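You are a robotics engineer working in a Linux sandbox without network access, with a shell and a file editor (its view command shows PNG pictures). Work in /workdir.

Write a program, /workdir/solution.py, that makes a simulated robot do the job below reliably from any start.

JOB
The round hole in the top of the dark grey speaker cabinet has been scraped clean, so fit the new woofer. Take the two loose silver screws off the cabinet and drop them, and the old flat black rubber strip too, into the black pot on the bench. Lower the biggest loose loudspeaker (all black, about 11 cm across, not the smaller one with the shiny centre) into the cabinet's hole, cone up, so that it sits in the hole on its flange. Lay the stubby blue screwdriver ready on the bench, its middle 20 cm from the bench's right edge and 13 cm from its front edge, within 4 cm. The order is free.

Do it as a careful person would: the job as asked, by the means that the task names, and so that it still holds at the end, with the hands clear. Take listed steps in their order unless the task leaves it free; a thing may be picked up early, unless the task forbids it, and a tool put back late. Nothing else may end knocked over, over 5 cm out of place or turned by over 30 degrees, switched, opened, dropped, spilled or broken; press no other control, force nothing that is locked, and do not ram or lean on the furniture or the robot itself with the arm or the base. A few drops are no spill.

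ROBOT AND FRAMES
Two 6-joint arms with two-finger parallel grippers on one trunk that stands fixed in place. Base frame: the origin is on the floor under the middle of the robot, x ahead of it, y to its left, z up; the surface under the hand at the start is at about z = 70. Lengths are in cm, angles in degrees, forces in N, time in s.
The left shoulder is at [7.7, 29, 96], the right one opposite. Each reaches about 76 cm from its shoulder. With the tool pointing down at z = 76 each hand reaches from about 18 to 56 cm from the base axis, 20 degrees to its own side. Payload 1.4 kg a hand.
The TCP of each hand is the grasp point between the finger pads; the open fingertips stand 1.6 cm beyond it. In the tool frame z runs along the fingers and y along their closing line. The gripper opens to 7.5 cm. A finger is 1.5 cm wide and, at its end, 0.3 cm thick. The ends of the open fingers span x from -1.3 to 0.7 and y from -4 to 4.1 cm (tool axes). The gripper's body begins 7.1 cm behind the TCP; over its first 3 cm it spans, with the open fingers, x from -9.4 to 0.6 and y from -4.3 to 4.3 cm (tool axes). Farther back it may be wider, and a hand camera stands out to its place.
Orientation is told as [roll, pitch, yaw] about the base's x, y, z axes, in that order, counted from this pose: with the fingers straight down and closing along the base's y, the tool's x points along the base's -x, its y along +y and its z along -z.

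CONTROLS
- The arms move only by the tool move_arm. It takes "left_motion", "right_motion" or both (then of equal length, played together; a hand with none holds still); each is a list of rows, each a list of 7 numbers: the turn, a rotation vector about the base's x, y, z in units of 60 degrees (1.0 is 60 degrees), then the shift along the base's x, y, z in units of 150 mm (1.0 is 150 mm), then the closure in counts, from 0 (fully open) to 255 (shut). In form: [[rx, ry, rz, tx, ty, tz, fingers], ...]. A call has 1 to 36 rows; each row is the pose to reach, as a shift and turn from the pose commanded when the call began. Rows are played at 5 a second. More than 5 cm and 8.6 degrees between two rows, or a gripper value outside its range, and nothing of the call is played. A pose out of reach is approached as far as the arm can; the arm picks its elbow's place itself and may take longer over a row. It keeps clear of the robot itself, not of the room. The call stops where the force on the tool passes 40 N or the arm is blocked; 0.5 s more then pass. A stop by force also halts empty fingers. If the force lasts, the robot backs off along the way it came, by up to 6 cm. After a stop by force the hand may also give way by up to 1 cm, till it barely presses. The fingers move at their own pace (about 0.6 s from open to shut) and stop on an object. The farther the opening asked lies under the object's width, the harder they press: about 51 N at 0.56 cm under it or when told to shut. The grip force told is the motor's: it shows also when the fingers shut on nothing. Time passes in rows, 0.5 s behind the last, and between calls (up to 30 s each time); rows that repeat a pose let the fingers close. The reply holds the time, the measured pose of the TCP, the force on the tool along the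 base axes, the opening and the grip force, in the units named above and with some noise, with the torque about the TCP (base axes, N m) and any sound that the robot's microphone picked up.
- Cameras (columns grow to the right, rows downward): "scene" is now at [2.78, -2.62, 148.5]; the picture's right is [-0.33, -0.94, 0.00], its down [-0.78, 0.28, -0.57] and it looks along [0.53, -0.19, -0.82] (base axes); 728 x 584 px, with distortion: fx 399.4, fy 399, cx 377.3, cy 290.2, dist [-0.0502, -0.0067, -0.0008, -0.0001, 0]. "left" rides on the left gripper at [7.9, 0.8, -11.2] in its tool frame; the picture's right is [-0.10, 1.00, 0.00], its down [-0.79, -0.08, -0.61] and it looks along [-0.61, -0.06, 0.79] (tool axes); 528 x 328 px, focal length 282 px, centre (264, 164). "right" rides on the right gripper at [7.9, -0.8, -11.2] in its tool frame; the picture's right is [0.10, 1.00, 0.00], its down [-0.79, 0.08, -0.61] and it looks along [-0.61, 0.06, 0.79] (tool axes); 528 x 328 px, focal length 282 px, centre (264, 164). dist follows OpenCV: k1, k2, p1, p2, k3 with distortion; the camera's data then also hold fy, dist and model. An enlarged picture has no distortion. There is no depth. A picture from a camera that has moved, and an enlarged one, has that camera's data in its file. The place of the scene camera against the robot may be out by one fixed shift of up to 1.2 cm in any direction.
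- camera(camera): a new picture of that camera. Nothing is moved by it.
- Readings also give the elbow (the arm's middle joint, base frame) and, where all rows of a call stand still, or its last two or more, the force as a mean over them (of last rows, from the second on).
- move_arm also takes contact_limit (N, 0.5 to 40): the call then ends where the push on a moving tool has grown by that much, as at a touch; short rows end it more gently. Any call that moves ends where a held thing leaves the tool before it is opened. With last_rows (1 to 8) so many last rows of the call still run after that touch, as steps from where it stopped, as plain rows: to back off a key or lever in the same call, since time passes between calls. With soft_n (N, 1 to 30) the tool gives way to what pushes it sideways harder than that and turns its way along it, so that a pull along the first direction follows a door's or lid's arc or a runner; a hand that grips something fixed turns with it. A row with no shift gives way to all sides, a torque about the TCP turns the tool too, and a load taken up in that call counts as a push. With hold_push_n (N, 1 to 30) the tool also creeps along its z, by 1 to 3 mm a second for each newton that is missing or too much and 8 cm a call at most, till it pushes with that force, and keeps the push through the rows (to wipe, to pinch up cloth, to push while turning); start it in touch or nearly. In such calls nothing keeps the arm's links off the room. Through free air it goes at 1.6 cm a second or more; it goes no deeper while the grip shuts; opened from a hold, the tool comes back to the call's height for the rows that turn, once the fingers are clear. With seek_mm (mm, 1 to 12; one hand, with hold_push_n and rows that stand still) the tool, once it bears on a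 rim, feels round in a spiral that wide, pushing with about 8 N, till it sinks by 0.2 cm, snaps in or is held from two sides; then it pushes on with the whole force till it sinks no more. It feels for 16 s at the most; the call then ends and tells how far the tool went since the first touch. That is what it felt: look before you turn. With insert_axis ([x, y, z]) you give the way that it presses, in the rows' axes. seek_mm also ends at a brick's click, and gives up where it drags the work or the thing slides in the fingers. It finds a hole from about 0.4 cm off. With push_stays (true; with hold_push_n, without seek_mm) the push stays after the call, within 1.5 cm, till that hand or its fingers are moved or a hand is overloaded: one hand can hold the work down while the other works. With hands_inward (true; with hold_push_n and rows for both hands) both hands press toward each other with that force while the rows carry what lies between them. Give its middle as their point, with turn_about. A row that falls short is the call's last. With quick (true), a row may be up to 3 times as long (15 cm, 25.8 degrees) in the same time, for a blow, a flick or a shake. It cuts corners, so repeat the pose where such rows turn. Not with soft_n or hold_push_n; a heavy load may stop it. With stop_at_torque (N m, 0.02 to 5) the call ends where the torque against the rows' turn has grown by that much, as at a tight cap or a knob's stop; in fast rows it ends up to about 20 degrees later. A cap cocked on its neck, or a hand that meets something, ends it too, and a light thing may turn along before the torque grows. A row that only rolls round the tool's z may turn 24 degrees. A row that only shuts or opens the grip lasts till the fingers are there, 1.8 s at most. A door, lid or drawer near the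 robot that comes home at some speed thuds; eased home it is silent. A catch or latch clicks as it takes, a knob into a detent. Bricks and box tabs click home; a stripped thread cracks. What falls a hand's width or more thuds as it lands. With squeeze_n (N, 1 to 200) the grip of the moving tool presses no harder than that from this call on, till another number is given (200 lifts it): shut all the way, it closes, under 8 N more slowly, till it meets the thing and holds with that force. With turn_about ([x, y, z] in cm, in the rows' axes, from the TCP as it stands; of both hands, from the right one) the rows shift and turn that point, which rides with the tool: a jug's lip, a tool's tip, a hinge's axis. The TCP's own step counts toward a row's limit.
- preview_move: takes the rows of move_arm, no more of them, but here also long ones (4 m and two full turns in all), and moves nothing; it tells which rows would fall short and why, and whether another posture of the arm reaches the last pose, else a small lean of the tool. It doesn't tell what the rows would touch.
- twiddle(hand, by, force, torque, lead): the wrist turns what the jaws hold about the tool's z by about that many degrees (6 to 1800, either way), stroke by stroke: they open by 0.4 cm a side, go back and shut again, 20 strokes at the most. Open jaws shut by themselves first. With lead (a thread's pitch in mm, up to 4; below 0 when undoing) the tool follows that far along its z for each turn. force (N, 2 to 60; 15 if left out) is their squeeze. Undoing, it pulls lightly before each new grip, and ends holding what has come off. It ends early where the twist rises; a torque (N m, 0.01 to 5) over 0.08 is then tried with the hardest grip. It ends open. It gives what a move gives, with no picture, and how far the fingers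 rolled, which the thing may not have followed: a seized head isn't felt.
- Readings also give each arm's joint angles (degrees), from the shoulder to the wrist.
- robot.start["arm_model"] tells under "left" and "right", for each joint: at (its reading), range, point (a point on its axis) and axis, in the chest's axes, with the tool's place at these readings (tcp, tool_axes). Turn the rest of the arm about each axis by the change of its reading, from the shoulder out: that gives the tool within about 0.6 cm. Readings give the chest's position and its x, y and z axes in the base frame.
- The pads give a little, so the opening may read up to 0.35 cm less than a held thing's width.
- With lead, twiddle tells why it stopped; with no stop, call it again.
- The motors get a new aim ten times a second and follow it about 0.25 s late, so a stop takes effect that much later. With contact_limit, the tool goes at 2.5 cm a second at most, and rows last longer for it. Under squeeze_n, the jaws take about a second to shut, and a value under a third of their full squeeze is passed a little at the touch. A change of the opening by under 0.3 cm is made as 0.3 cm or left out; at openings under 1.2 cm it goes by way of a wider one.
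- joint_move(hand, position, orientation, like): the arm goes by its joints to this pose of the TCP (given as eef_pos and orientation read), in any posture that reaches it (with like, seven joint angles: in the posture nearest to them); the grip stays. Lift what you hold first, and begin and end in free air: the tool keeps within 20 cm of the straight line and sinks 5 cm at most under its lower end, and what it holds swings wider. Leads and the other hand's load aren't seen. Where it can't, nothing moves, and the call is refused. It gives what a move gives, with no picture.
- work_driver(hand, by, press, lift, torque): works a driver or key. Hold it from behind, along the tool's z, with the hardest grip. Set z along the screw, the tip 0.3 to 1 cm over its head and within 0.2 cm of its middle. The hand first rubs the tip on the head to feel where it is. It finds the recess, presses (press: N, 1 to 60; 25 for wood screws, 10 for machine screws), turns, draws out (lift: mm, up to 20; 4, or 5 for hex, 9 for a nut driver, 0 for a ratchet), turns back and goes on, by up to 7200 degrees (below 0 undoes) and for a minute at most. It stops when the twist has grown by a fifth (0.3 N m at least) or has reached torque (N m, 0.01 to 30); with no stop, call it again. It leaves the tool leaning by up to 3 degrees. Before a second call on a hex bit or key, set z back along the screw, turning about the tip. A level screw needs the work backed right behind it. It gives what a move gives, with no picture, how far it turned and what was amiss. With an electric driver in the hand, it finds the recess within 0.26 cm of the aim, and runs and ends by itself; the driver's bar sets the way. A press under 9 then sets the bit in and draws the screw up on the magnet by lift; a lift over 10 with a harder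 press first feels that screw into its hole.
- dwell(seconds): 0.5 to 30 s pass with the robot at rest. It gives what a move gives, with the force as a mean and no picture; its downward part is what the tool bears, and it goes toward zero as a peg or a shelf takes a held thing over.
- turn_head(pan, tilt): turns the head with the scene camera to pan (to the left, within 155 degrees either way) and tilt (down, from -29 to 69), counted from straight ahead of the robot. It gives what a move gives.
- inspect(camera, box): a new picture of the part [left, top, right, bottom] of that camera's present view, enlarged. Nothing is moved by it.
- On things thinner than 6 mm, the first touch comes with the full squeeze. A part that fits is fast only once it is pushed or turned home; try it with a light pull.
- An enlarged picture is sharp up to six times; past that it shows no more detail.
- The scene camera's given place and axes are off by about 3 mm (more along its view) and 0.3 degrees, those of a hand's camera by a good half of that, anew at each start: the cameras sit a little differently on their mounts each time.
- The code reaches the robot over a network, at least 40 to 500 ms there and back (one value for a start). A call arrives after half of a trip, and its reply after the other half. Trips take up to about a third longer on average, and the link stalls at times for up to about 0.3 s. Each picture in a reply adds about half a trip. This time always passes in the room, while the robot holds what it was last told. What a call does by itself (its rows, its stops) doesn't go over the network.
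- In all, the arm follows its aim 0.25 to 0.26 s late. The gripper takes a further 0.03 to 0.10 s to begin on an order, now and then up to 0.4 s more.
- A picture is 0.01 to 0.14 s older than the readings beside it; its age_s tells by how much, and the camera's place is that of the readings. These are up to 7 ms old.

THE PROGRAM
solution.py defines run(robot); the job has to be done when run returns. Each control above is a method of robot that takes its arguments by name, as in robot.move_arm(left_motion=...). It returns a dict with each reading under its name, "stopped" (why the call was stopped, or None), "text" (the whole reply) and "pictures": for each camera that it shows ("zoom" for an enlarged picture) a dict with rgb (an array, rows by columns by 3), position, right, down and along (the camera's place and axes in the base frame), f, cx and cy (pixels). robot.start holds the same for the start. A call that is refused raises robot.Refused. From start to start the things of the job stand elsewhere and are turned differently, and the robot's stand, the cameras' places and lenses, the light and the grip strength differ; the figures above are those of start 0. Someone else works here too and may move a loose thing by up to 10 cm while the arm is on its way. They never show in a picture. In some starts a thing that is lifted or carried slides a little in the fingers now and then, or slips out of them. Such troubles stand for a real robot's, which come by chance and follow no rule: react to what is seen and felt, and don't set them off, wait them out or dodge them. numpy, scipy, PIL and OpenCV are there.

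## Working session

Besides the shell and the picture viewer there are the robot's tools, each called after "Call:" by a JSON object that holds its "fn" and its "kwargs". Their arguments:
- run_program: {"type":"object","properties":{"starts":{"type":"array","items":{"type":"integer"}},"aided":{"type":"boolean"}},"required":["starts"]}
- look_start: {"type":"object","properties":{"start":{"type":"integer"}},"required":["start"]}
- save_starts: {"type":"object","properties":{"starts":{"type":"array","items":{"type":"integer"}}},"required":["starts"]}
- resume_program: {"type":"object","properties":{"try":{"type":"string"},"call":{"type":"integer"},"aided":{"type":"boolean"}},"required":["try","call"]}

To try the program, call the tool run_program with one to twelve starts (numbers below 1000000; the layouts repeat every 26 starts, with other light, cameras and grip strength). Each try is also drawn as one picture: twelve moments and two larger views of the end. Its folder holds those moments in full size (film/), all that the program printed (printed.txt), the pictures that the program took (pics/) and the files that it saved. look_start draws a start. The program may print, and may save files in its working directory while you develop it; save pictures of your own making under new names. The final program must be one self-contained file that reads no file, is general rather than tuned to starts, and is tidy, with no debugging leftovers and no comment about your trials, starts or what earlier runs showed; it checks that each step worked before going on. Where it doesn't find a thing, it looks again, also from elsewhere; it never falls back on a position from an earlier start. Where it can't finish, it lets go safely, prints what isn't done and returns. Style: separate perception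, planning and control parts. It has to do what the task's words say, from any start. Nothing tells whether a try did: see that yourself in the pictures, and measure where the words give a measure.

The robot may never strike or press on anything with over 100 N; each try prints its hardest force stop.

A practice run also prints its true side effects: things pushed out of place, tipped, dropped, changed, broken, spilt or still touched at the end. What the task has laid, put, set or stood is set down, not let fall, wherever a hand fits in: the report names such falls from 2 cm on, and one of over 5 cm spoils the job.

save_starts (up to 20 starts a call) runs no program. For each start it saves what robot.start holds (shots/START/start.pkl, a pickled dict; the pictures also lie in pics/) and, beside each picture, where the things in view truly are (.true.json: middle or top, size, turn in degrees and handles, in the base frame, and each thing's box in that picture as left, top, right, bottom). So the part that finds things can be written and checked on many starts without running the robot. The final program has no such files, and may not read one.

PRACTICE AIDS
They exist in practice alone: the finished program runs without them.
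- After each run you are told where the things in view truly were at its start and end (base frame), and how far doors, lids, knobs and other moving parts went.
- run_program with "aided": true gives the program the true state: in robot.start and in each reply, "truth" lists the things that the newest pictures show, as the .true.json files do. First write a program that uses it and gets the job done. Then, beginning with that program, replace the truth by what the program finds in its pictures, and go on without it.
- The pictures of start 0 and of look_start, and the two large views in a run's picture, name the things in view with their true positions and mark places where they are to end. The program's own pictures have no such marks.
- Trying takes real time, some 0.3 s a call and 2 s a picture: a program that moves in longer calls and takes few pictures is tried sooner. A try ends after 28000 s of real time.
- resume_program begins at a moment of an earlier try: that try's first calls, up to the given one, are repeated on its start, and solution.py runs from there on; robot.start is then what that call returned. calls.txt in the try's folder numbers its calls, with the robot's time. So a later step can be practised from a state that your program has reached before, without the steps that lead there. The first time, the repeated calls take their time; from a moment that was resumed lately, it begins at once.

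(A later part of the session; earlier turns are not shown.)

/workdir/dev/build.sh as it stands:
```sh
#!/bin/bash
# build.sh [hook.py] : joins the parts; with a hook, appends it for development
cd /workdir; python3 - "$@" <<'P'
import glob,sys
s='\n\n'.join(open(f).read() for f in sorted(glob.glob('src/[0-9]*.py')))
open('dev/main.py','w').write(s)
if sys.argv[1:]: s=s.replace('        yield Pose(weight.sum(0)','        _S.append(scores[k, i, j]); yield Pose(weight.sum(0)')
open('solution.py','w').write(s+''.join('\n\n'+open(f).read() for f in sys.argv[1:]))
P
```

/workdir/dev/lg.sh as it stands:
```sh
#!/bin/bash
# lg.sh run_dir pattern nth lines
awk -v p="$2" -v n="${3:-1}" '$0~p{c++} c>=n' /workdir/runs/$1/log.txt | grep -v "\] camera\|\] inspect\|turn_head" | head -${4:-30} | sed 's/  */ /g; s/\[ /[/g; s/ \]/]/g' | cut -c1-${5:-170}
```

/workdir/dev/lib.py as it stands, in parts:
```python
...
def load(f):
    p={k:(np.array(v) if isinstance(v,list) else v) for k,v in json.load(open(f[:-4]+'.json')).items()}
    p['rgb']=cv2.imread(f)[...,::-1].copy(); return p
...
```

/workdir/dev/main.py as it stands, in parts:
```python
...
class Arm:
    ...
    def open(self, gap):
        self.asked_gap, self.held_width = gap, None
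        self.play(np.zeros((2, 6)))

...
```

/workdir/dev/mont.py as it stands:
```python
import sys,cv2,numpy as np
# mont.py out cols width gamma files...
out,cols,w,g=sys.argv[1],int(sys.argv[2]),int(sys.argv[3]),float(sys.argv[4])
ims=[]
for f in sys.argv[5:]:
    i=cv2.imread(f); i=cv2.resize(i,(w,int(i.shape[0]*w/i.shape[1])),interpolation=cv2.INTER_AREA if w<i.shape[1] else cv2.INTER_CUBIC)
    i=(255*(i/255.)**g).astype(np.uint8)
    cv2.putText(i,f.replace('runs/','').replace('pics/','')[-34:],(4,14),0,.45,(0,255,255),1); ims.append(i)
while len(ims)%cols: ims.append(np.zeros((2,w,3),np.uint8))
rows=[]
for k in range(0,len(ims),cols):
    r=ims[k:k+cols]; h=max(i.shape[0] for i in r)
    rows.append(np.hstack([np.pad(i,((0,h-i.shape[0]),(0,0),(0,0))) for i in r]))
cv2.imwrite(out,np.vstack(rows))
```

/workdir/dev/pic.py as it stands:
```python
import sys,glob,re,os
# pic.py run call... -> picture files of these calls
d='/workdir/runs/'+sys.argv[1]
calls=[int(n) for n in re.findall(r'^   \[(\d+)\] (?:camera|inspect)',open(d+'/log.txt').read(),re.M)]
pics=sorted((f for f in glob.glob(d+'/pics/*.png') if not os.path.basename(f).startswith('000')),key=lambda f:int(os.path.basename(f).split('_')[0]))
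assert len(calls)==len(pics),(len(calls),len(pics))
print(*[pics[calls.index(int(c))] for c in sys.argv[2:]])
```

```bash
cd /workdir; grep -B18 -A8 -m1 "shut to" runs/022_start60/log.txt | cut -c1-150 | grep -v "fit_ring\|find_ring"; grep -n "TRUE old screw" runs/022_start57/log.txt runs/022_start60/log.txt; grep "screws_on_cab" runs/022_start57/log.txt runs/022_start60/log.txt | cut -c1-170 | uniq | head -12
```

```text
   [47] l 14r [ 8.65 -1.08 -3.99] -> [64.05  3.34 92.79] az-24/44 F [1.0, -0.6, -0.2] gap 2.65 
   [48] l 4r [0.11 0.13 2.09] -> [64.23  3.27 93.5 ] az-24/44 F [1.9, -1.8, -2.7] gap 2.65 
   [49] l 3r [-0.07  0.21  0.25] -> [64.23  3.52 93.66] az-24/44 F [1.3, 0.0, -1.0] gap 2.65 
   [50] l 3r [-0.06  0.06  0.43] -> [64.28  3.63 93.84] az-24/44 F [1.4, -1.7, -2.1] gap 2.65 
   [51] l 3r [-0.17 -0.16  0.1 ] -> [64.14  3.57 94.73] az-24/45 F [1.5, 0.1, -0.7] gap 2.65 
   [52] inspect left
   sight_screw (left [66.3   2.58 89.36] 1.50) -> [66.39  2.76 89.6 ]
   [53] l 5r [ 0.78  0.1  -2.42] -> [64.63  3.6  92.92] az-24/45 F [-5.1, 2.7, -0.9] gap 2.65 
   [54] l 3r [ 0.07 -0.16 -0.45] -> [64.9   3.42 93.07] az-24/45 F [-2.5, 0.7, 0.7] gap 2.65 
   [55] l 3r [-0.14  0.02 -0.58] -> [64.61  3.59 91.64] az-24/43 F [-3.7, 1.5, -1.8] gap 2.65 
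   [56] l 3r [ 0.09 -0.12  0.62] -> [64.29  3.67 90.83] az-24/42 F [1.1, 0.0, -0.4] gap 2.65 
   [57] l 4r [ 0.35 -0.09  1.53] -> [65.01  3.38 92.73] az-24/45 F [1.3, -1.0, -2.4] gap 2.65 
   [58] l 11r [ 0.51 -0.25 -2.7 ] -> [65.6   3.02 92.09] az-24/47 F [-7.8, 4.0, -1.1] gap 2.65 
   [59] l 4r [-0.07  0.21 -1.51] -> [65.72  3.1  91.58] az-24/46 F [-5.7, 2.7, 1.1] gap 2.65 
   [60] l 4r [-0.25  0.02 -1.16] -> [65.19  3.23 89.8 ] az-24/44 F [-3.9, 1.8, 0.6] gap 2.65 
   [61] l 3r [ 0.3 -0.   0.2] -> [65.23  3.29 88.51] az-24/43 F [0.4, 0.1, -3.3] gap 2.65 
   [62] l 4r [ 0.15 -0.15  1.75] -> [65.69  3.04 90.72] az-24/45 F [0.1, -0.1, -2.0] gap 2.65 
   [63] l 3r [0. 0. 0.] -> [65.74  3.04 92.56] az-24/47 F [-5.3, 2.9, 2.0] gap 0.0 
  !! Worker.Screws.take the fingers shut to 0.0 cm
## Worker.Step.let_go
   [64] l 2r [0. 0. 0.] -> [65.86  2.95 93.12] az-24/48 F [-1.4, 1.2, -0.4] gap 0.99 
   [65] l 10r [-2.7   1.18  5.35] -> [63.23  4.16 97.96] az-24/47 F [-8.8, 3.2, -1.9] gap 0.99 
## Worker.Screws.done
   [66] l 36r [-48.33  47.73   6.05] -> [ 14.97  52.23 103.29] az68/21 F [1.2, 1.5, 1.6] gap 0.99 
   [67] camera scene
       TRUE old screw [66.9, 2.9, 87.1] -103.0 80
runs/022_start57/log.txt:12:       TRUE old screw [66.2, 3.2, 87.6] -90.0 0
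runs/022_start57/log.txt:63:       TRUE old screw [70.4, 3.0, 87.1] 134.0 80
runs/022_start57/log.txt:111:       TRUE old screw [48.5, 28.3, 85.9] -65.0 21
runs/022_start57/log.txt:116:       TRUE old screw [52.2, 28.2, 81.5] -65.0 20
runs/022_start57/log.txt:124:       TRUE old screw [56.0, 30.1, 71.0] -65.0 118
runs/022_start57/log.txt:364:       TRUE old screw [55.9, 30.6, 71.1] 114.0 180
runs/022_start60/log.txt:12:       TRUE old screw [66.2, 3.2, 87.6] -90.0 0
runs/022_start60/log.txt:65:       TRUE old screw [41.8, 29.7, 86.1] -68.0 23
runs/022_start60/log.txt:70:       TRUE old screw [46.7, 29.6, 82.3] -68.0 23
runs/022_start60/log.txt:78:       TRUE old screw [47.7, 30.0, 70.6] 92.0 80
runs/022_start60/log.txt:134:       TRUE old screw [66.9, 2.9, 87.1] -103.0 80
runs/022_start60/log.txt:340:       TRUE old screw [47.7, 30.1, 70.6] 92.0 80
runs/022_start57/log.txt:   screws_on_cabinet (scene <[67.9  -3.29 86.66] y36 t0.0>) -> (S[69.67  5.55 87.96]True S[65.21  3.59 87.96]True)
runs/022_start57/log.txt:   screws_on_cabinet (scene <[67.76 -3.27 86.79] y36 t0.0>) -> (S[65.08  3.61 88.09]True)
runs/022_start57/log.txt:   screws_on_cabinet (scene <[67.74 -3.27 86.81] y36 t0.0>) -> ()
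runs/022_start57/log.txt:   screws_on_cabinet (scene <[67.74 -3.27 86.8 ] y36 t0.0>) -> ()
runs/022_start57/log.txt:   screws_on_cabinet (scene <[67.75 -3.27 86.79] y36 t0.0>) -> ()
runs/022_start57/log.txt:   screws_on_cabinet (scene <[67.74 -3.27 86.8 ] y36 t0.0>) -> ()
runs/022_start57/log.txt:   screws_on_cabinet (scene <[67.74 -3.27 86.81] y36 t0.0>) -> ()
runs/022_start57/log.txt:   screws_on_cabinet (scene <[67.74 -3.27 86.8 ] y36 t0.0>) -> ()
runs/022_start60/log.txt:   screws_on_cabinet (scene <[67.08 -3.02 86.47] y36 t0.0>) -> (S[68.84  5.82 87.77]True S[64.4   3.84 87.77]True)
runs/022_start60/log.txt:   screws_on_cabinet (scene <[67.08 -3.02 86.47] y36 t0.0>) -> (S[64.4   3.84 87.77]True)
runs/022_start60/log.txt:   screws_on_cabinet (scene <[67.07 -3.02 86.47] y36 t0.0>) -> ()
runs/022_start60/log.txt:   screws_on_cabinet (scene <[67.08 -3.02 86.47] y36 t0.0>) -> ()
```

```bash
cd /workdir; grep -B2 "screws_on_cab" runs/022_start57/log.txt | grep inspect | head -4;  grep -B2 "screws_on_cab" runs/022_start60/log.txt | grep inspect | head -4; python3 - <<'P'
import json,glob
for f in glob.glob('/workdir/shots/5/pics/*scene*.true.json'):
    for t in json.load(open(f))['things']:
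        if 'screw' in t['name'] or 'strip' in t['name'] or 'woofer' in t['name'] or 'pot' in t['name']: print(t)
P
```

```text
   [9] inspect scene
   [32] inspect scene
   [62] inspect scene
   [68] inspect scene
   [9] inspect scene
   [43] inspect scene
   [72] inspect scene
   [78] inspect scene
{'name': 'black rubber strip', 'centre': [37.6, 14.6, 70.1], 'size': [7.9, 1.4, 0.3], 'yaw': 142.0, 'tilt': 0, 'foot_top_z': [70.0, 70.3], 'box': [367, 316, 397, 338]}
{'name': 'new four-inch woofer', 'centre': [31.9, -3.1, 72.4], 'size': [11.5, 11.5, 4.8], 'yaw': -124.0, 'tilt': 0, 'foot_top_z': [70.0, 74.8], 'box': [426, 338, 495, 405]}
{'name': 'round woofer hole', 'top': [68.8, -3.7, 82.3], 'size': [10.6, 10.6], 'yaw': -54.0}
{'name': 'stubby screwdriver', 'centre': [47.2, -13.4, 71.6], 'size': [9.5, 3.6, 3.3], 'yaw': -63.0, 'tilt': 0, 'foot_top_z': [70.0, 73.3], 'handles': [[46.0, -11.1, 71.6]], 'box': [507, 318, 517, 336]}
{'name': 'low black pot', 'centre': [52.9, 28.0, 74.3], 'size': [10.4, 10.1, 8.5], 'yaw': 67.0, 'tilt': 0, 'foot_top_z': [70.0, 78.5], 'box': [336, 247, 372, 272]}
```

```bash
cd /workdir; sed -n 44,66p runs/022_start60/calls.txt | cut -c1-110; cat > dev/x1.py <<'P'
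def run(robot):
    np.set_printoptions(precision=2,suppress=True)
    def show(t,r): print(t, r['time_s'], r['left_eef_pos'], r['left_joint angles'][1:5], r['left_ft_force'])
    show('s',robot.start)
    c=255*(1-2.6/7.5)
    for i in range(2): show('d',robot.dwell(seconds=0.5))
    for dz in (2.0,0,0,-2.0,0,0):
        show(dz,robot.move_arm(left_motion=[[0,0,0,0,0,dz/15*k,c] for k in (.15,.5,.85,1)]))
        if dz: 
          for i in range(2): show('d',robot.dwell(seconds=0.5))
P
bash dev/build.sh dev/x1.py
```

```text
44 73.5 s move_arm
45 81.2 s move_arm
46 81.3 s inspect
47 85.0 s move_arm
48 86.2 s move_arm
49 87.4 s move_arm
50 88.7 s move_arm
51 89.9 s move_arm
52 90.0 s inspect
53 91.7 s move_arm
54 93.0 s move_arm
55 94.2 s move_arm
56 95.4 s move_arm
57 96.8 s move_arm
58 99.7 s move_arm
59 100.9 s move_arm
60 102.6 s move_arm
61 103.8 s move_arm
62 105.3 s move_arm
63 106.7 s move_arm
64 108.3 s move_arm
65 111.0 s move_arm
66 118.8 s move_arm
```

Call:
{"fn": "resume_program", "kwargs": {"try": "022_start60", "call": 47}}

```text
start 60: the program ran to its end; ended at 100 s after 12 calls; force stops 0; side effects: none; picture: runs/023_start60/film.png
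truly, at the start (base frame, cm): black rubber strip middle [30.6, 18.1, 70.1], turned 1.0 degrees; black pot top [46.7, 29.3, 70.4], turned 10.0 degrees; new four-inch woofer middle [33.1, -2.9, 72.4], turned -45.0 degrees; round woofer hole top [68.8, -3.7, 82.3], turned -54.0 degrees; stubby screwdriver middle [49.2, -13.0, 71.6], turned 25.0 degrees; repair bench top top [61.5, 39.8, 70.0], turned -90.0 degrees; low black pot middle [46.7, 29.3, 74.3], turned 10.0 degrees; iron socket switch middle [27.2, -5.0, 61.1], turned to -12.0 degrees (shut -12.0, open 12.0); right bench drawer middle [42.5, 23.0, 59.7], slid to 0.0 (shut 0.0, open 28.0); pink repair ticket middle [59.0, 1.2, 70.1], its own corners [[60.1, 4.8, 70.0], [55.3, 1.2, 70.0], [57.9, -2.4, 70.0], [62.7, 1.1, 70.0]], 100% lying open
truly, at the end (base frame, cm): black rubber strip middle [30.6, 18.1, 70.1], turned 1.0 degrees; new four-inch woofer middle [33.1, -2.9, 72.4], turned -45.0 degrees; round woofer hole top [68.8, -3.7, 82.3], turned -54.0 degrees; stubby screwdriver middle [49.2, -13.0, 71.6], turned 25.0 degrees; subwoofer cabinet middle [70.7, -2.3, 80.8], turned -54.0 degrees; red speaker wire middle [70.9, 10.4, 72.3]; black speaker wire middle [70.9, 10.8, 72.4]; pink repair ticket middle [59.0, 1.2, 70.1], its own corners [[60.1, 4.8, 70.0], [55.3, 1.2, 70.0], [57.9, -2.4, 70.0], [62.7, 1.1, 70.0]], 100% lying open; terminal tag middle [66.4, 26.8, 75.1], turned -40.0 degrees; three-inch woofer middle [69.9, 29.4, 76.7], turned -78.0 degrees; black flat screwdriver middle [78.3, -17.6, 72.9], turned -83.0 degrees; square speaker box middle [70.5, 30.3, 72.6], turned -90.0 degrees; low black pot middle [46.7, 29.3, 74.3], turned 10.0 degrees; round lamp plate middle [84.9, 32.7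, 76.8], turned -90.0 degrees; old toothbrush middle [100.8, 4.4, 80.5], turned -111.0 degrees; red cross screwdriver middle [101.3, 4.0, 79.9], turned -95.0 degrees
truly, parts that move: iron socket switch turns from -12 (shut) to 12 (open) degrees: -12 at the start, -12 to -12 on the way, -12 at the end; right bench drawer slides from 0 (shut) to 280 (open) mm: 0 at the start, 0 to 0 on the way, 0 at the end; radio tone knob turns from 0 (shut) to 270 (open) degrees: 0 at the start, 0 to 0 on the way, 0 at the end; radio mode slider slides from 0 (shut) to 12 (open) mm: 0 at the start, 0 to 0 on the way, 0 at the end
s 85.0 [64.04, 3.32, 92.78] [66.6, 0.0, 21.7, 48.2] [0.6, -1.2, -0.1]
d 86.1 [64.05, 3.33, 92.78] [66.6, 0.0, 21.7, 48.2] [-0.7, -0.7, -2.1]
d 87.2 [64.05, 3.33, 92.79] [66.6, 0.0, 21.7, 48.2] [-0.2, -0.9, -1.0]
2.0 88.0 [64.06, 3.34, 92.8] [66.6, 0.0, 21.7, 48.2] [-0.2, -0.6, -0.8]
d 89.1 [64.06, 3.34, 92.8] [66.6, 0.0, 21.7, 48.2] [1.5, -0.4, -0.6]
d 90.2 [64.07, 3.35, 92.81] [66.5, 0.0, 21.7, 48.2] [0.4, -1.0, -1.3]
0 91.7 [64.07, 3.35, 92.82] [66.5, 0.0, 21.7, 48.2] [-0.1, -0.4, -0.7]
0 93.1 [64.08, 3.36, 92.83] [66.5, 0.0, 21.7, 48.2] [-0.1, -0.2, -0.6]
-2.0 94.5 [64.39, 3.25, 91.47] [62.8, 0.0, 32.9, 39.6] [4.5, -2.8, 1.5]
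d 95.6 [64.27, 3.28, 91.17] [62.7, 0.0, 33.4, 39.6] [8.1, -3.7, 2.1]
d 96.8 [64.27, 3.28, 91.16] [62.7, 0.0, 33.4, 39.6] [8.4, -4.6, 1.4]
0 98.2 [64.26, 3.29, 91.16] [62.7, 0.0, 33.4, 39.6] [8.5, -3.7, 1.5]
0 99.6 [64.26, 3.3, 91.15] [62.7, 0.0, 33.4, 39.6] [8.5, -5.3, 1.2]
```

```bash
cd /workdir; python3 dev/mont.py /tmp/m.png 2 700 0.7 $(python3 dev/pic.py 022_start57 32 15) $(python3 dev/pic.py 022_start60 72 46)
```

```text
(no output)
```

View /tmp/m.png

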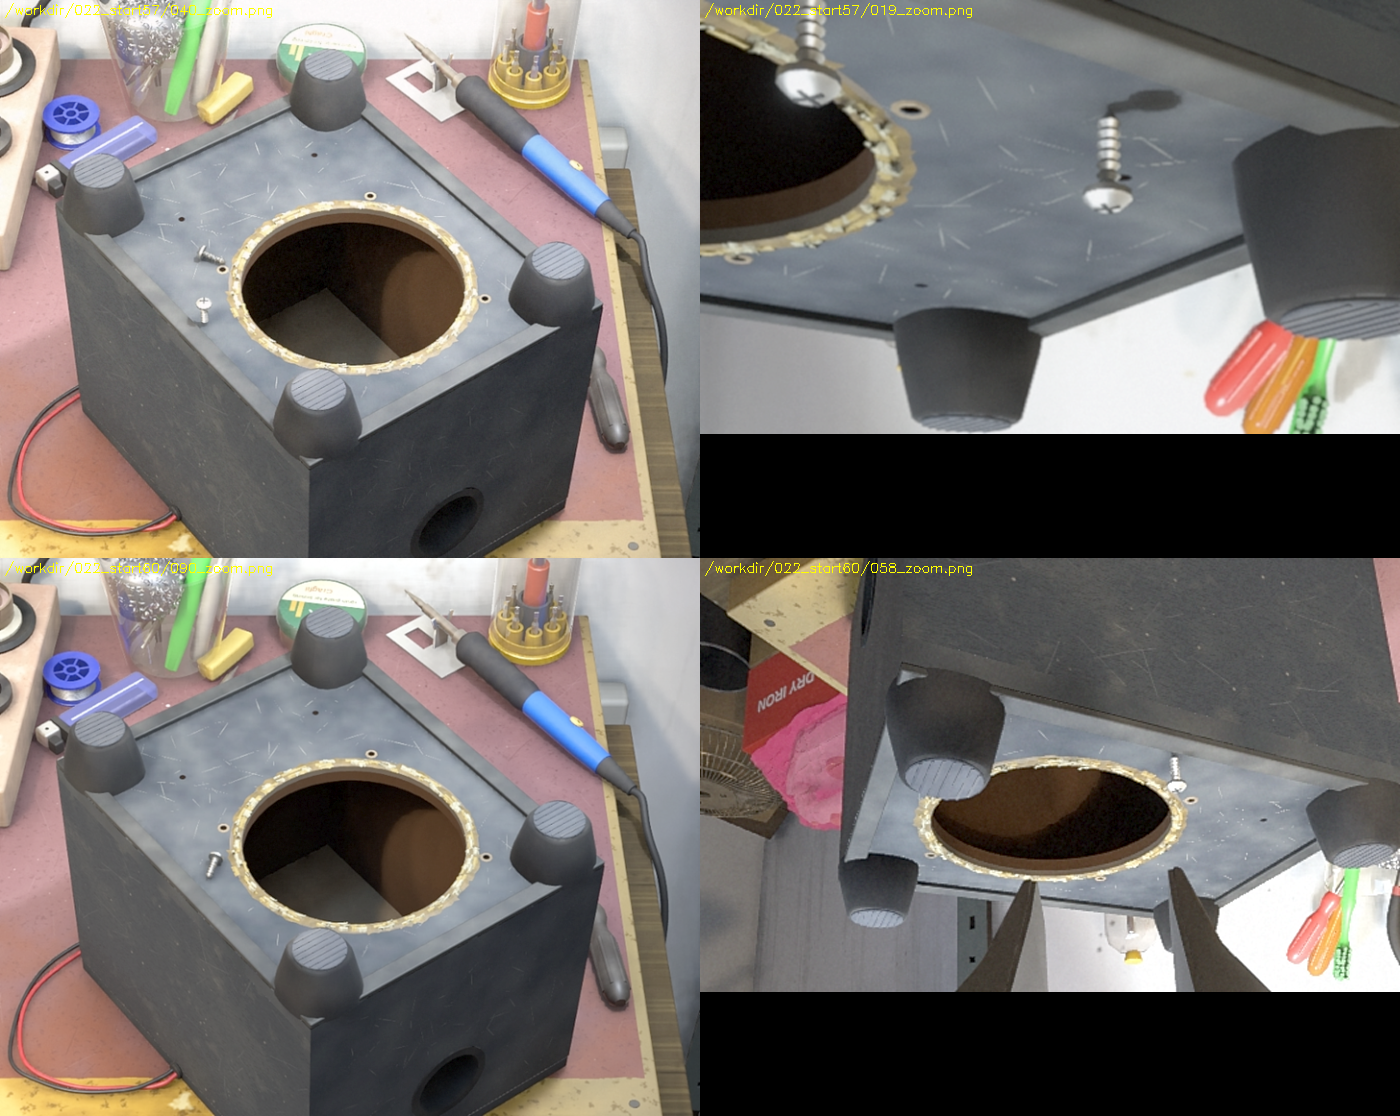

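```bash
cd /workdir; for s in 57 61 68 69 59; do echo == $s; bash dev/lg.sh 022_start$s Strip.take 1 12 130 | grep -v "2r .0"; done
```

```text
== 57
## Worker.Strip.take
 plan reach it (5.17 (left <[-0.28 0. 1.58] y-0 t170.0>))
 [99] l 29r [23. -38.3 -24.66] -> [38.32 13.5 80.38] az142/10 F [-2.3, 1.7, 0.5] gap 3.83 
 find_on_bench STRIP -> 2 (<[37.69 14.72 70.2] y136 t0.0> <[34.72 17.54 70.2] y137 t0.0>) [0.99 0.61]
 [101] l 10r [-0.87 1.08 -6.84] -> [37.73 14.36 73.64] az134/10 F [-0.2, 1.0, 2.4] gap 3.83 
 [102] l 14r [0. 0. 0.] -> [37.64 14.43 71.84] az134/11 F [-2.6, 2.5, 5.2] gap 3.83 hold_push_n insert_axis
 [103] l 3r [0. 0. 0.] -> [37.84 14.45 71.83] az132/11 F [-1.9, 0.6, 5.9] gap 0.0 
 !! Worker.Strip.take the fingers shut to 0.0 cm
## Worker.Step.let_go
 [105] l 10r [0.7 -1.05 7.71] -> [37.85 14.07 77.75] az133/11 F [0.3, -0.5, -2.6] gap 0.99 
== 61
## Worker.Strip.take
 plan reach it (5.98 (left <[-0.55 0. 1.5] y180 t160.0>))
 [72] l 29r [17.93 -40.85 -24.93] -> [33.52 11.09 80.26] az27/21 F [0.2, 1.1, 1.8] gap 3.84 
 find_on_bench STRIP -> 1 (<[35.77 10.25 70.2] y31 t0.0>) [0.93]
 [74] l 10r [2.11 -1.36 -6.41] -> [35.21 9.86 73.63] az31/20 F [-3.0, 2.6, 1.3] gap 3.84 
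 [75] l 14r [0. 0. 0.] -> [35.31 9.82 71.61] az32/20 F [-3.7, 2.6, 5.1] gap 3.84 hold_push_n insert_axis
 [76] l 3r [0. 0. 0.] -> [36.03 9.26 71.78] az28/21 F [-1.0, 0.3, 4.4] gap 0.0 
 !! Worker.Strip.take the fingers shut to 0.0 cm
## Worker.Step.let_go
 [78] l 10r [-1.1 -0.93 7.42] -> [33.92 9.08 77.78] az31/20 F [1.5, 0.1, -1.8] gap 0.99 
== 68
## Worker.Strip.take
 plan reach it (6.10 (left <[0.55 -0. 1.5] y-0 t160.0>))
 [76] l 32r [14.82 -30.06 -24.73] -> [30.14 21.93 80.22] az-66/20 F [-0.9, 1.4, 1.7] gap 3.84 
 find_on_bench STRIP -> 1 (<[30.24 18.83 70.2] y119 t0.0>) [0.99]
 [78] l 10r [-0.31 -2.61 -6.64] -> [29.89 19.24 73.65] az-62/20 F [0.1, 1.0, 2.7] gap 3.84 
 [79] l 14r [0. 0. 0.] -> [29.79 19.15 71.95] az-62/20 F [-0.4, -0.1, 1.8] gap 3.84 hold_push_n insert_axis
 [80] l 3r [0. 0. 0.] -> [29.85 19.15 71.94] az-61/20 F [0.1, -0.1, 1.6] gap 0.0 
 !! Worker.Strip.take the fingers shut to 0.0 cm
## Worker.Step.let_go
 [82] l 10r [-0.14 1. 7.36] -> [29.32 20.3 78.79] az-61/20 F [-0.5, -1.0, -2.2] gap 0.99 
== 69
## Worker.Strip.take
 plan reach it (6.22 (left <[0.55 -0. 1.5] y-0 t160.0>))
 [73] l 24r [19.55 -28.57 -25.15] -> [34.79 23.52 80.09] az-23/20 F [3.1, 1.0, 1.1] gap 3.84 
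 find_on_bench STRIP -> 1 (<[37.38 22.82 70.2] y158 t0.0>) [0.99]
 [75] l 10r [2.32 -0.54 -6.44] -> [36.58 22.89 73.49] az-22/19 F [-2.5, 0.9, 1.7] gap 3.84 
 [76] l 3r [0.39 -0.01 0.41] -> [37.05 22.8 73.62] az-22/20 F [2.3, 0.1, -2.2] gap 3.84 
 [77] l 3r [-0.26 0.25 0.05] -> [36.92 22.98 73.61] az-22/20 F [5.0, -1.5, -3.5] gap 3.84 
 [78] l 14r [0. 0. 0.] -> [37.17 22.93 71.52] az-22/21 F [-1.0, 0.5, 3.5] gap 3.84 hold_push_n insert_axis
 [79] l 3r [0. 0. 0.] -> [37.17 22.74 71.6] az-23/21 F [-1.8, -0.2, 2.9] gap 0.0 
 !! Worker.Strip.take the fingers shut to 0.0 cm
## Worker.Step.let_go
== 59
## Worker.Strip.take
 plan reach it (10.48 (right <[-1.55 0. 1.5] y180 t160.0>))
 [75] r 29r [24.52 19.05 -0.55] -> [39.18 -33.06 103.64] az42/12 F [-3.8, 0.4, -2.0] gap 3.79 
 [76] r 29r [-12.59 44.31 -23.93] -> [27.06 11.24 79.88] az174/20 F [-2.2, -3.4, 0.7] gap 3.79 
 find_on_bench STRIP -> 1 (<[21.98 12.28 70.2] y171 t0.0>) [0.98]
 [78] r 10r [-3.76 0.33 -7.11] -> [24.21 11.82 74.44] az174/20 F [2.1, 3.9, 0.6] gap 3.79 
 [79] r 3r [-0.43 0.29 -0.22] -> [24.06 11.72 74.3] az174/20 F [0.5, -0.2, 1.6] gap 3.79 
 [80] r 3r [-0.34 0.32 -0.21] -> [24.06 11.72 74.3] az174/20 F [0.0, -0.2, 1.7] gap 3.79 
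 [81] r 3r [-0.37 0.25 -0.36] -> [24.05 11.65 74.18] az174/20 F [-0.8, -3.7, 1.6] gap 3.79 
 [82] r 3r [-0.38 0.27 -0.33] -> [24.05 11.65 74.18] az174/20 F [-1.1, -3.9, 1.4] gap 3.79 
 [83] r 14r [0. 0. 0.] -> [24.05 11.77 72.3] az174/20 F [-0.5, -2.6, 4.7] gap 3.79 hold_push_n insert_axis
```

```bash
cd /workdir; for s in 57 61 68 69; do echo == $s; grep "TRUE black rubber" runs/022_start$s/log.txt | cut -c30- | tr '\n' ';'; echo; done; for d in runs/01[1-9]_* runs/02[12]_*; do [ -f $d/log.txt ] && awk -v d=$(basename $d) '/Strip.take/{f=1} /## Worker/{if($0!~/Strip.take/)f=0} f&&/hold_push/{a=$0; getline; b=$0; getline; print d, substr(a,index(a,"->")+3,60), "|", substr(b,index(b,"F "),40), "|", substr($0,index($0,"gap"),9)}' $d/log.txt; done | sed 's/  */ /g; s/hold_push.*insert_axis//' | cut -c1-140
```

```text
== 57
p [44.6, 8.2, 70.1] 143.0 0;p [48.5, 28.1, 85.7] -176.0 31;p [52.0, 28.2, 81.9] -176.0 31;p [53.2, 28.6, 70.5] -173.0 0;
== 61
p [37.5, 10.8, 70.1] -146.0 0;p [45.0, 22.8, 85.8] 167.0 9;p [47.7, 20.4, 81.3] 167.0 9;p [48.2, 19.7, 73.8] 165.0 58;
== 68
p [31.3, 19.1, 70.1] -64.0 0;p [31.2, 19.1, 70.1] -65.0 0;
== 69
p [38.2, 22.4, 70.1] -22.0 0;p [30.6, 22.1, 70.1] -21.0 0;p [42.7, 12.5, 85.9] -28.0 39;p [46.0, 11.2, 81.6] -29.0 40;p [46.1, 11.0, 70.9] -28.0 40;p [46.6, 10.9, 70.5] -30.0 0;p [48.6, 10.4, 70.5] -30.0 0;p [48.8, 10.3, 70.5] -30.0 0;
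019_start53 [ 32.52 -16.45 73.27] az-102/10 F [0.6, 1.8, 3.8] gap 3.25 | F [0.9, 0.9, 2.8] gap 0.0 | !! Work
021_start53 [32.94 24.86 72.21] az78/21 F [-2.2, -1.2, 7.0] gap 3.25 ho | F [-1.5, 0.1, 6.2] gap 1.14 | gap 1.14 
021_start54 [30.75 -1.51 71.77] az-98/11 F [-3.5, -3.9, 6.3] gap 3.16 h | F [-4.1, -3.4, 4.6] gap 1.13 | gap 1.13 
021_start56 [28.18 13.95 71.67] az-109/10 F [-2.3, 2.4, 4.1] gap 3.23 h | F [-1.2, 0.4, 3.4] gap 1.14 | gap 1.14 
021_start64 [33.91 19.79 71.81] az129/10 F [-2.7, 0.5, 5.7] gap 3.24 ho | F [-3.6, -0.5, 5.4] gap 1.15 | gap 1.15 
022_start54 [31.01 -1.36 71.81] az-97/10 F [-2.1, -2.0, 5.0] gap 3.86 h | F [-3.2, -2.4, 5.7] gap 1.13 | gap 1.13 
022_start57 [37.64 14.43 71.84] az134/11 F [-2.6, 2.5, 5.2] gap 3.83 ho | F [-1.9, 0.6, 5.9] gap 0.0 | !! Work
022_start57 [45.18 7.98 71.73] az81/0 F [-5.7, 3.1, 4.9] gap 3.8 hold_ | F [-4.0, 1.2, 3.8] gap 1.16 | gap 1.16 
022_start59 [24.05 11.77 72.3 ] az174/20 F [-0.5, -2.6, 4.7] gap 3.79 h | F [-1.0, -3.6, 4.7] gap 1.08 | gap 1.08 
022_start60 [31.32 17.63 71.56] az-178/10 F [-3.4, 0.1, 2.1] gap 3.81 h | F [-1.4, 0.0, 1.5] gap 1.09 | gap 1.09 
022_start61 [35.31 9.82 71.61] az32/20 F [-3.7, 2.6, 5.1] gap 3.84 hol | F [-1.0, 0.3, 4.4] gap 0.0 | !! Work
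022_start61 [35.81 9.5 71.6 ] az42/20 F [-3.5, 2.5, 4.6] gap 3.8 hold | F [-2.3, 1.7, 4.0] gap 1.03 | gap 1.03 
022_start62 [41.9 9.98 71.68] az-15/0 F [-5.1, 1.8, 4.6] gap 3.84 hol | F [-0.8, 1.4, 3.0] gap 1.14 | gap 1.14 
022_start68 [29.79 19.15 71.95] az-62/20 F [-0.4, -0.1, 1.8] gap 3.84 h | F [0.1, -0.1, 1.6] gap 0.0 | !! Work
022_start68 [29.84 19.3 72.02] az-61/20 F [0.0, -1.1, 1.7] gap 3.81 ho | F [-1.8, 0.3, 1.5] gap 0.0 | !! Work
022_start68 [29.64 19.36 71.88] az-62/20 F [1.1, 0.5, 2.6] gap 3.81 hol | F [0.0, 0.7, 1.6] gap 0.0 | !! Work
022_start68 [30.14 18.94 72.54] az-60/10 F [0.3, -0.2, 2.9] gap 3.81 ho | F [-0.3, -0.3, 2.1] gap 0.0 | !! Work
022_start68 [30.32 18.72 72.53] az-59/11 F [-1.6, 0.5, 3.5] gap 3.75 ho | F [-0.8, 0.1, 2.3] gap 0.0 | !! Work
022_start68 [29.67 19.07 72.11] az-65/9 F [0.3, 0.6, 2.6] gap 3.81 hold | F [0.4, -0.3, 0.7] gap 0.0 | !! Work
022_start68 [29.76 19.16 72. ] az-62/20 F [0.8, 0.5, 2.8] gap 3.81 hol | F [1.0, 0.5, 1.5] gap 0.0 | !! Work
022_start68 [29.71 19.29 72.09] az-62/20 F [-0.4, 0.6, 2.6] gap 3.81 ho | F [-1.1, 1.7, 0.6] gap 0.0 | !! Work
022_start69 [37.17 22.93 71.52] az-22/21 F [-1.0, 0.5, 3.5] gap 3.84 ho | F [-1.8, -0.2, 2.9] gap 0.0 | !! Work
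022_start69 [36.82 22.64 71.37] az-20/20 F [-1.8, 0.7, 6.3] gap 3.81 ho | F [-1.2, 0.3, 4.0] gap 0.0 | !! Work
022_start69 [30.31 21.98 71.84] az160/10 F [-3.4, 0.1, 5.3] gap 3.81 ho | F [-0.9, 0.0, 3.6] gap 1.14 | gap 1.14 
```

```bash
cd /workdir; python3 dev/mont.py /tmp/m.png 2 700 0.8 $(python3 dev/pic.py 022_start68 77) $(python3 dev/pic.py 022_start61 73)
```

```text
(no output)
```

View /tmp/m.png

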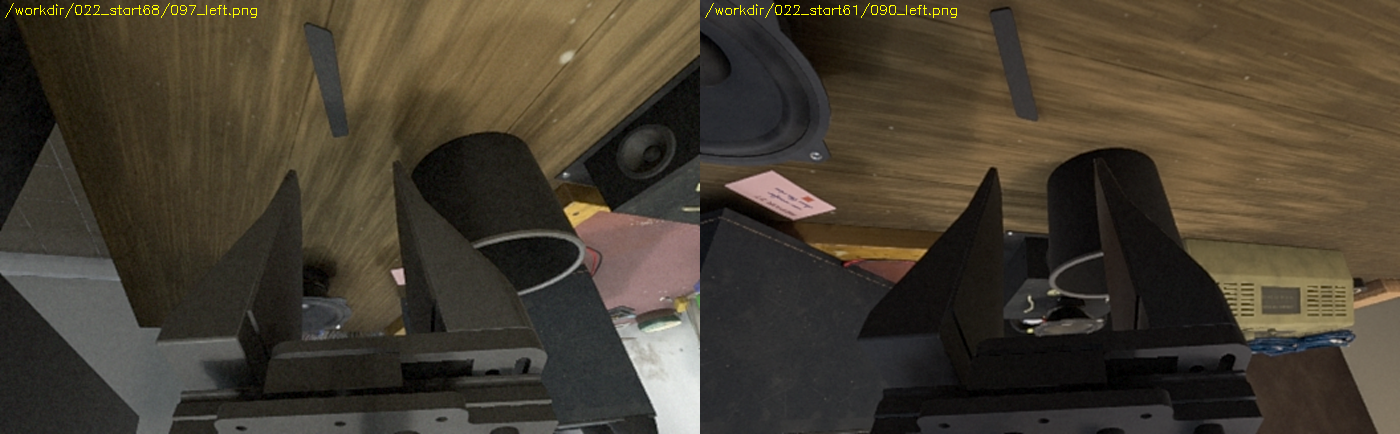

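```bash
cd /workdir; bash dev/lg.sh 022_start68 Woofer.take 1 400 140 | grep -v "find_\|fit_ring\|confirm\|-> None" | head -64
```

```text
## Worker.Woofer.take
 plan reach it (9.71 (right <[-0.2 -6.27 0.28] y-170 t125.0> 10 90 [0. 0. 1.]))
 [139] r 2r [0. 0. 0.] -> [14.82 -52.03 104.07] az-68/23 F [0.5, 0.9, -0.2] gap 2.76 
 [140] r 25r [15.66 38.8 -13.33] -> [30.68 -13.31 91.05] az71/24 F [0.3, -1.7, 1.4] gap 2.76 
 fit_woofer (right <[35.36 -6.97 74.8] y-30 t0.0> 12) -> <[35.2 -6.36 75.5] y-26 t4.4>
 [143] r 21r [-0.49 -0.81 -14.07] -> [30.12 -14. 76.72] az71/54 F [-0.4, 0.9, 2.1] gap 2.76 
 [144] r 3r [0.2 -0.01 0.43] -> [29.97 -14.03 76.74] az71/54 F [1.2, 0.9, -2.3] gap 2.76 
 [145] r 3r [0.26 -0. 0.39] -> [30.29 -14.08 77.14] az70/55 F [0.1, 2.0, -3.3] gap 2.76 
 [146] r 9r [0.82 2.4 -2.08] -> [31.23 -11.68 75.66] az71/55 F [-1.1, -1.2, 3.8] gap 2.76 
 [147] r 3r [0. 0. 0.] -> [32.04 -10.49 77.72] az72/62 F [0.5, 1.8, 4.1] gap 0.28 
 [148] r 21r [0.11 0.02 13.57] -> [30.35 -12.38 86.63] az70/50 F [0.0, 0.3, -8.0] gap 0.19 
## Worker.Woofer.put
 plan seat it from this grasp (3.84 <[53.82 -12.91 88.12] y140 t94.0>)
 [149] r 36r [23.8 -0.95 12.46] -> [54.67 -12.46 97.59] az49/84 F [-4.5, 0.0, -3.0] gap 0.19 
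 [150] r 6r [-0.84 -0.45 -1.48] -> [54.3 -12.96 96.69] az50/86 F [0.2, -0.9, -2.7] gap 0.19 
 TRUE new four-inch woofer [59.9, -9.4, 92.6] 174.0 13
 !! Worker.Woofer.put it can't be seen in the fingers
 [152] r 10r [0.13 0. 7.21] -> [54.51 -13.03 101.99] az50/85 F [-0.2, 1.3, -7.7] gap 0.19 
## Worker.Woofer.put
 plan seat it from this grasp (3.23 <[53.82 -12.91 88.12] y140 t94.0>)
 [153] r 5r [-0.85 0.34 -3.01] -> [53.68 -12.84 101.] az50/86 F [0.0, 0.1, -2.8] gap 0.19 
 [154] r 8r [0.24 -0.19 -3.89] -> [53.76 -12.98 97.1] az50/86 F [-0.1, -0.1, -2.6] gap 0.19 
 TRUE new four-inch woofer [59.4, -9.5, 93.1] 175.0 12
 !! Worker.Woofer.put it can't be seen in the fingers
 [156] r 10r [-0.03 -0. 8.1] -> [54.05 -12.95 103.17] az50/86 F [-1.1, 0.9, -9.5] gap 0.19 
## Worker.Woofer.put
 plan seat it from this grasp (3.24 <[53.82 -12.91 88.12] y140 t94.0>)
 [157] r 5r [-0.35 0.13 -4.23] -> [53.54 -12.94 100.78] az50/86 F [-3.3, -0.3, -1.5] gap 0.19 
 [158] r 8r [0.14 0.01 -3.91] -> [53.44 -12.91 96.87] az50/86 F [-1.3, -0.6, -3.0] gap 0.19 
 TRUE new four-inch woofer [59.1, -9.6, 92.8] 175.0 12
 fit_woofer (scene <[58.66 -8.66 96.49] y-140 t4.3>) -> <[58.68 -8.5 95.65] y-150 t12.0>
 [160] r 8r [0.41 -0.47 -2.23] -> [53.67 -13.21 94.63] az50/86 F [-1.4, 0.2, -0.7] gap 0.19 
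 TRUE new four-inch woofer [59.3, -9.6, 90.6] 175.0 12
 !! Worker.Woofer.put it can't be seen in the fingers
## Worker.Step.let_go
## Worker.Woofer.set_down
 plan set it down (6.74 <[32. 5. 74.8] y0 t0.0>)
 [162] r 36r [-22.03 11.95 -9.69] -> [31.88 -2.12 86.46] az100/56 F [-3.8, -2.1, -3.4] gap 0.19 
 [163] r 20r [0.02 0.9 -7.83] -> [32.15 -0.92 79.76] az99/56 F [-0.9, -2.0, 0.3] gap 0.19 
 [164] r 3r [-0.13 -0.2 -0.77] -> [32.15 -0.87 79.62] az100/57 F [-3.0, -2.2, 2.4] gap 0.19 
## Worker.Woofer.release
 [165] r 12r [0.28 0.14 -3.1] -> [32.36 -0.2 78.6] az101/62 F [-0.5, -3.6, 7.0] gap 0.19 
 [166] r 2r [0. 0. 0.] -> [32.27 -0.63 76.78] az101/59 F [-1.2, -1.8, 0.6] gap 1.3 
 [167] r 24r [1.42 -3.88 0.78] -> [33.4 -4.36 76.88] az100/59 F [0.0, -0.1, -1.4] gap 1.27 
 [168] r 9r [0.41 -0.91 6.31] -> [33.7 -5.29 83.] az100/59 F [1.1, 0.9, -2.6] gap 1.27 
## Worker.Woofer.done
 [169] r 32r [-18.81 -46.79 21.13] -> [15.33 -51.95 104.6] az-66/22 F [0.8, -0.1, -2.0] gap 1.27 
 TRUE new four-inch woofer [33.3, 3.4, 72.4] -135.0 0
 TRUE old screw [45.4, 12.1, 70.6] -7.0 80
 fit_woofer (scene <[33.73 3.43 74.8] y0 t0.0>) -> <[33.76 3.51 74.83] y-0 t0.1>
## Worker.Woofer.take
 plan reach it (6.19 (left <[-0.51 6.17 0.12] y-160 t110.0> 20 -90 [0. 0. 1.]))
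 [175] l 2r [0. 0. 0.] -> [15.24 52.06 104.3] az69/22 F [0.0, -0.4, -0.4] gap 2.79 
 [176] l 25r [12.24 -38.49 -16.17] -> [27.62 13.54 88.38] az-71/39 F [0.8, 0.8, 2.3] gap 2.79 
 fit_woofer (left <[33.76 3.51 74.8] y-0 t0.0> 12) -> <[33.25 2.27 72.96] y-3 t5.6>
 [178] l 21r [6.01 -3.11 -13.25] -> [33.6 10.45 75.03] az-71/70 F [0.0, 2.2, 5.8] gap 2.79 
 [179] l 3r [0.16 0.14 0.38] -> [33.59 10.5 75.12] az-71/70 F [-0.6, -0.6, -3.8] gap 2.79 
 [180] l 9r [0.85 -2.67 -1.42] -> [34.94 7.77 74.73] az-70/72 F [-0.6, -0.2, -0.5] gap 2.82 
 [181] l 3r [-0.12 0.25 -0.27] -> [34.96 7.82 74.71] az-70/71 F [-0.2, -0.9, 1.1] gap 2.82 
 [182] l 3r [-0.23 0.16 -0.34] -> [34.97 7.88 74.66] az-70/71 F [-0.5, 0.0, 1.1] gap 2.82 
 [183] l 3r [0. 0. 0.] -> [35.41 7.92 74.87] az-69/72 F [-0.8, -0.9, 4.7] gap 0.96 
 !! Worker.Woofer.take the fingers shut to 0.96 cm
## Worker.Step.let_go
 [184] l 2r [0. 0. 0.] -> [35.21 7.94 74.72] az-69/71 F [-0.9, 0.0, 4.1] gap 2.01 
```

```bash
cd /workdir; for s in 54 60 61 69; do echo == $s; awk '/Woofer.take/{f=1} f' runs/022_start$s/log.txt | grep -A1 -B1 "plan reach it\|!! Worker.Woofer" | grep "plan reach it\|TRUE new\|shut to\|slipped\|go down\|\] inspect" | sed 's/  */ /g; s/!! Worker.//' | cut -c1-110 | head -14; done; grep -B2 "can't be seen" runs/022_start54/log.txt | grep inspect | head -3;  grep -B12 "go down" runs/022_start60/log.txt | grep inspect | head -6
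```

```text
== 54
 plan reach it (37.11 (left <[0.08 6.4 0. ] y150 t100.0> -30 -90 [0.4 0. 1. ]))
 plan reach it (6.42 (right <[-6.17 -0.51 0.12] y-70 t110.0> 20 -90 [0. 0. 1.]))
 plan reach it (7.04 (right <[-6.18 -0.51 0.06] y-70 t105.0> 20 -90 [0. 0. 1.]))
 plan reach it (6.63 (right <[-6.28 -0.42 0. ] y-80 t100.0> 10 -90 [0. 0. 1.]))
 plan reach it (6.41 (right <[-6.26 -0.41 0.06] y-80 t105.0> 10 -90 [0. 0. 1.]))
 plan reach it (6.27 (right <[-6.22 -0.41 0.18] y-80 t115.0> 10 -90 [0. 0. 1.]))
== 60
 plan reach it (4.18 (left <[-0.3 6.33 0.06] y180 t105.0> 0 -90 [0. 0. 1.]))
 Woofer.put it does not go down into the hole
 Woofer.put it does not go down into the hole
 Woofer.put it does not go down into the hole
 plan reach it (4.20 (left <[-0.3 6.33 0.06] y180 t105.0> 0 -90 [0. 0. 1.]))
 plan reach it (3.10 (right <[-2.87 0. 0.6 ] y180 t165.0>))
 plan reach it (2.80 (left <[-2.7 0. 0.7] y180 t180.0>))
 plan reach it (2.80 (left <[-2.7 0. 0.7] y180 t180.0>))
 plan reach it (2.80 (left <[-2.7 0. 0.7] y180 t180.0>))
== 61
 plan reach it (8.61 (left <[-0.49 6.12 0.23] y-160 t120.0> 20 -90 [0. 0. 1.]))
 Woofer.take the fingers shut to 1.25 cm
 plan reach it (8.36 (left <[-0.49 6.12 0.23] y-160 t120.0> 20 -90 [0. 0. 1.]))
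 Woofer.take the fingers shut to 0.0 cm
 plan reach it (6.09 (left <[-0.3 6.28 0.18] y180 t115.0> 0 -90 [0. 0. 1.]))
 Woofer.take the fingers shut to 1.14 cm
 plan reach it (5.92 (left <[-0.3 6.28 0.18] y180 t115.0> 0 -90 [0. 0. 1.]))
 Woofer.take the fingers shut to 1.1 cm
 plan reach it (inf (left <[-1.79 0.16 0.43] y-11 t144.5>))
 plan reach it (inf (left <[-1.79 0.16 0.43] y-11 t144.5>))
 plan reach it (inf (left <[-1.79 0.16 0.43] y-11 t144.5>))
 plan reach it (inf (left <[-1.79 0.16 0.43] y-11 t144.5>))
 plan reach it (6.58 (left <[-0.3 6.28 0.18] y180 t115.0> 0 -90 [0. 0. 1.]))
 Woofer.take the fingers shut to 1.06 cm
== 69
 plan reach it (8.01 (left <[-0.6 6.09 0.06] y-150 t105.0> 30 -90 [0. 0. 1.]))
 Woofer.take it slipped out of the fingers
 plan reach it (5.97 (left <[-0.51 6.17 0.12] y-160 t110.0> 20 -90 [0. 0. 1.]))
 Woofer.take it slipped out of the fingers
 plan reach it (7.50 (left <[-0.5 6.14 0.18] y-160 t115.0> 20 -90 [0. 0. 1.]))
 Woofer.take the fingers shut to 1.14 cm
 plan reach it (7.61 (left <[-0.51 6.17 0.12] y-160 t110.0> 20 -90 [0. 0. 1.]))
 Woofer.take the fingers shut to 0.94 cm
 plan reach it (2.84 (right <[-2.7 0. 0.7] y180 t180.0>))
 plan reach it (2.80 (left <[-2.1 -0. 0.7] y-0 t180.0>))
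 plan reach it (7.72 (left <[-0.58 6.05 0.18] y-150 t115.0> 30 -90 [0. 0. 1.]))
 Woofer.take the fingers shut to 0.88 cm
 plan reach it (7.60 (left <[-0.49 6.12 0.23] y-160 t120.0> 20 -90 [0. 0. 1.]))
 Woofer.take the fingers shut to 0.98 cm
   [144] inspect scene
   [147] inspect scene
   [149] inspect scene
   [154] inspect scene
   [156] inspect scene
   [161] inspect scene
```

```bash
cd /workdir; python3 dev/mont.py /tmp/m.png 3 520 0.6 $(python3 dev/pic.py 022_start54 144) $(python3 dev/pic.py 022_start60 154 156) $(python3 dev/pic.py 022_start68 151 177) runs/022_start61/pics/000_right.png
```

```text
(no output)
```

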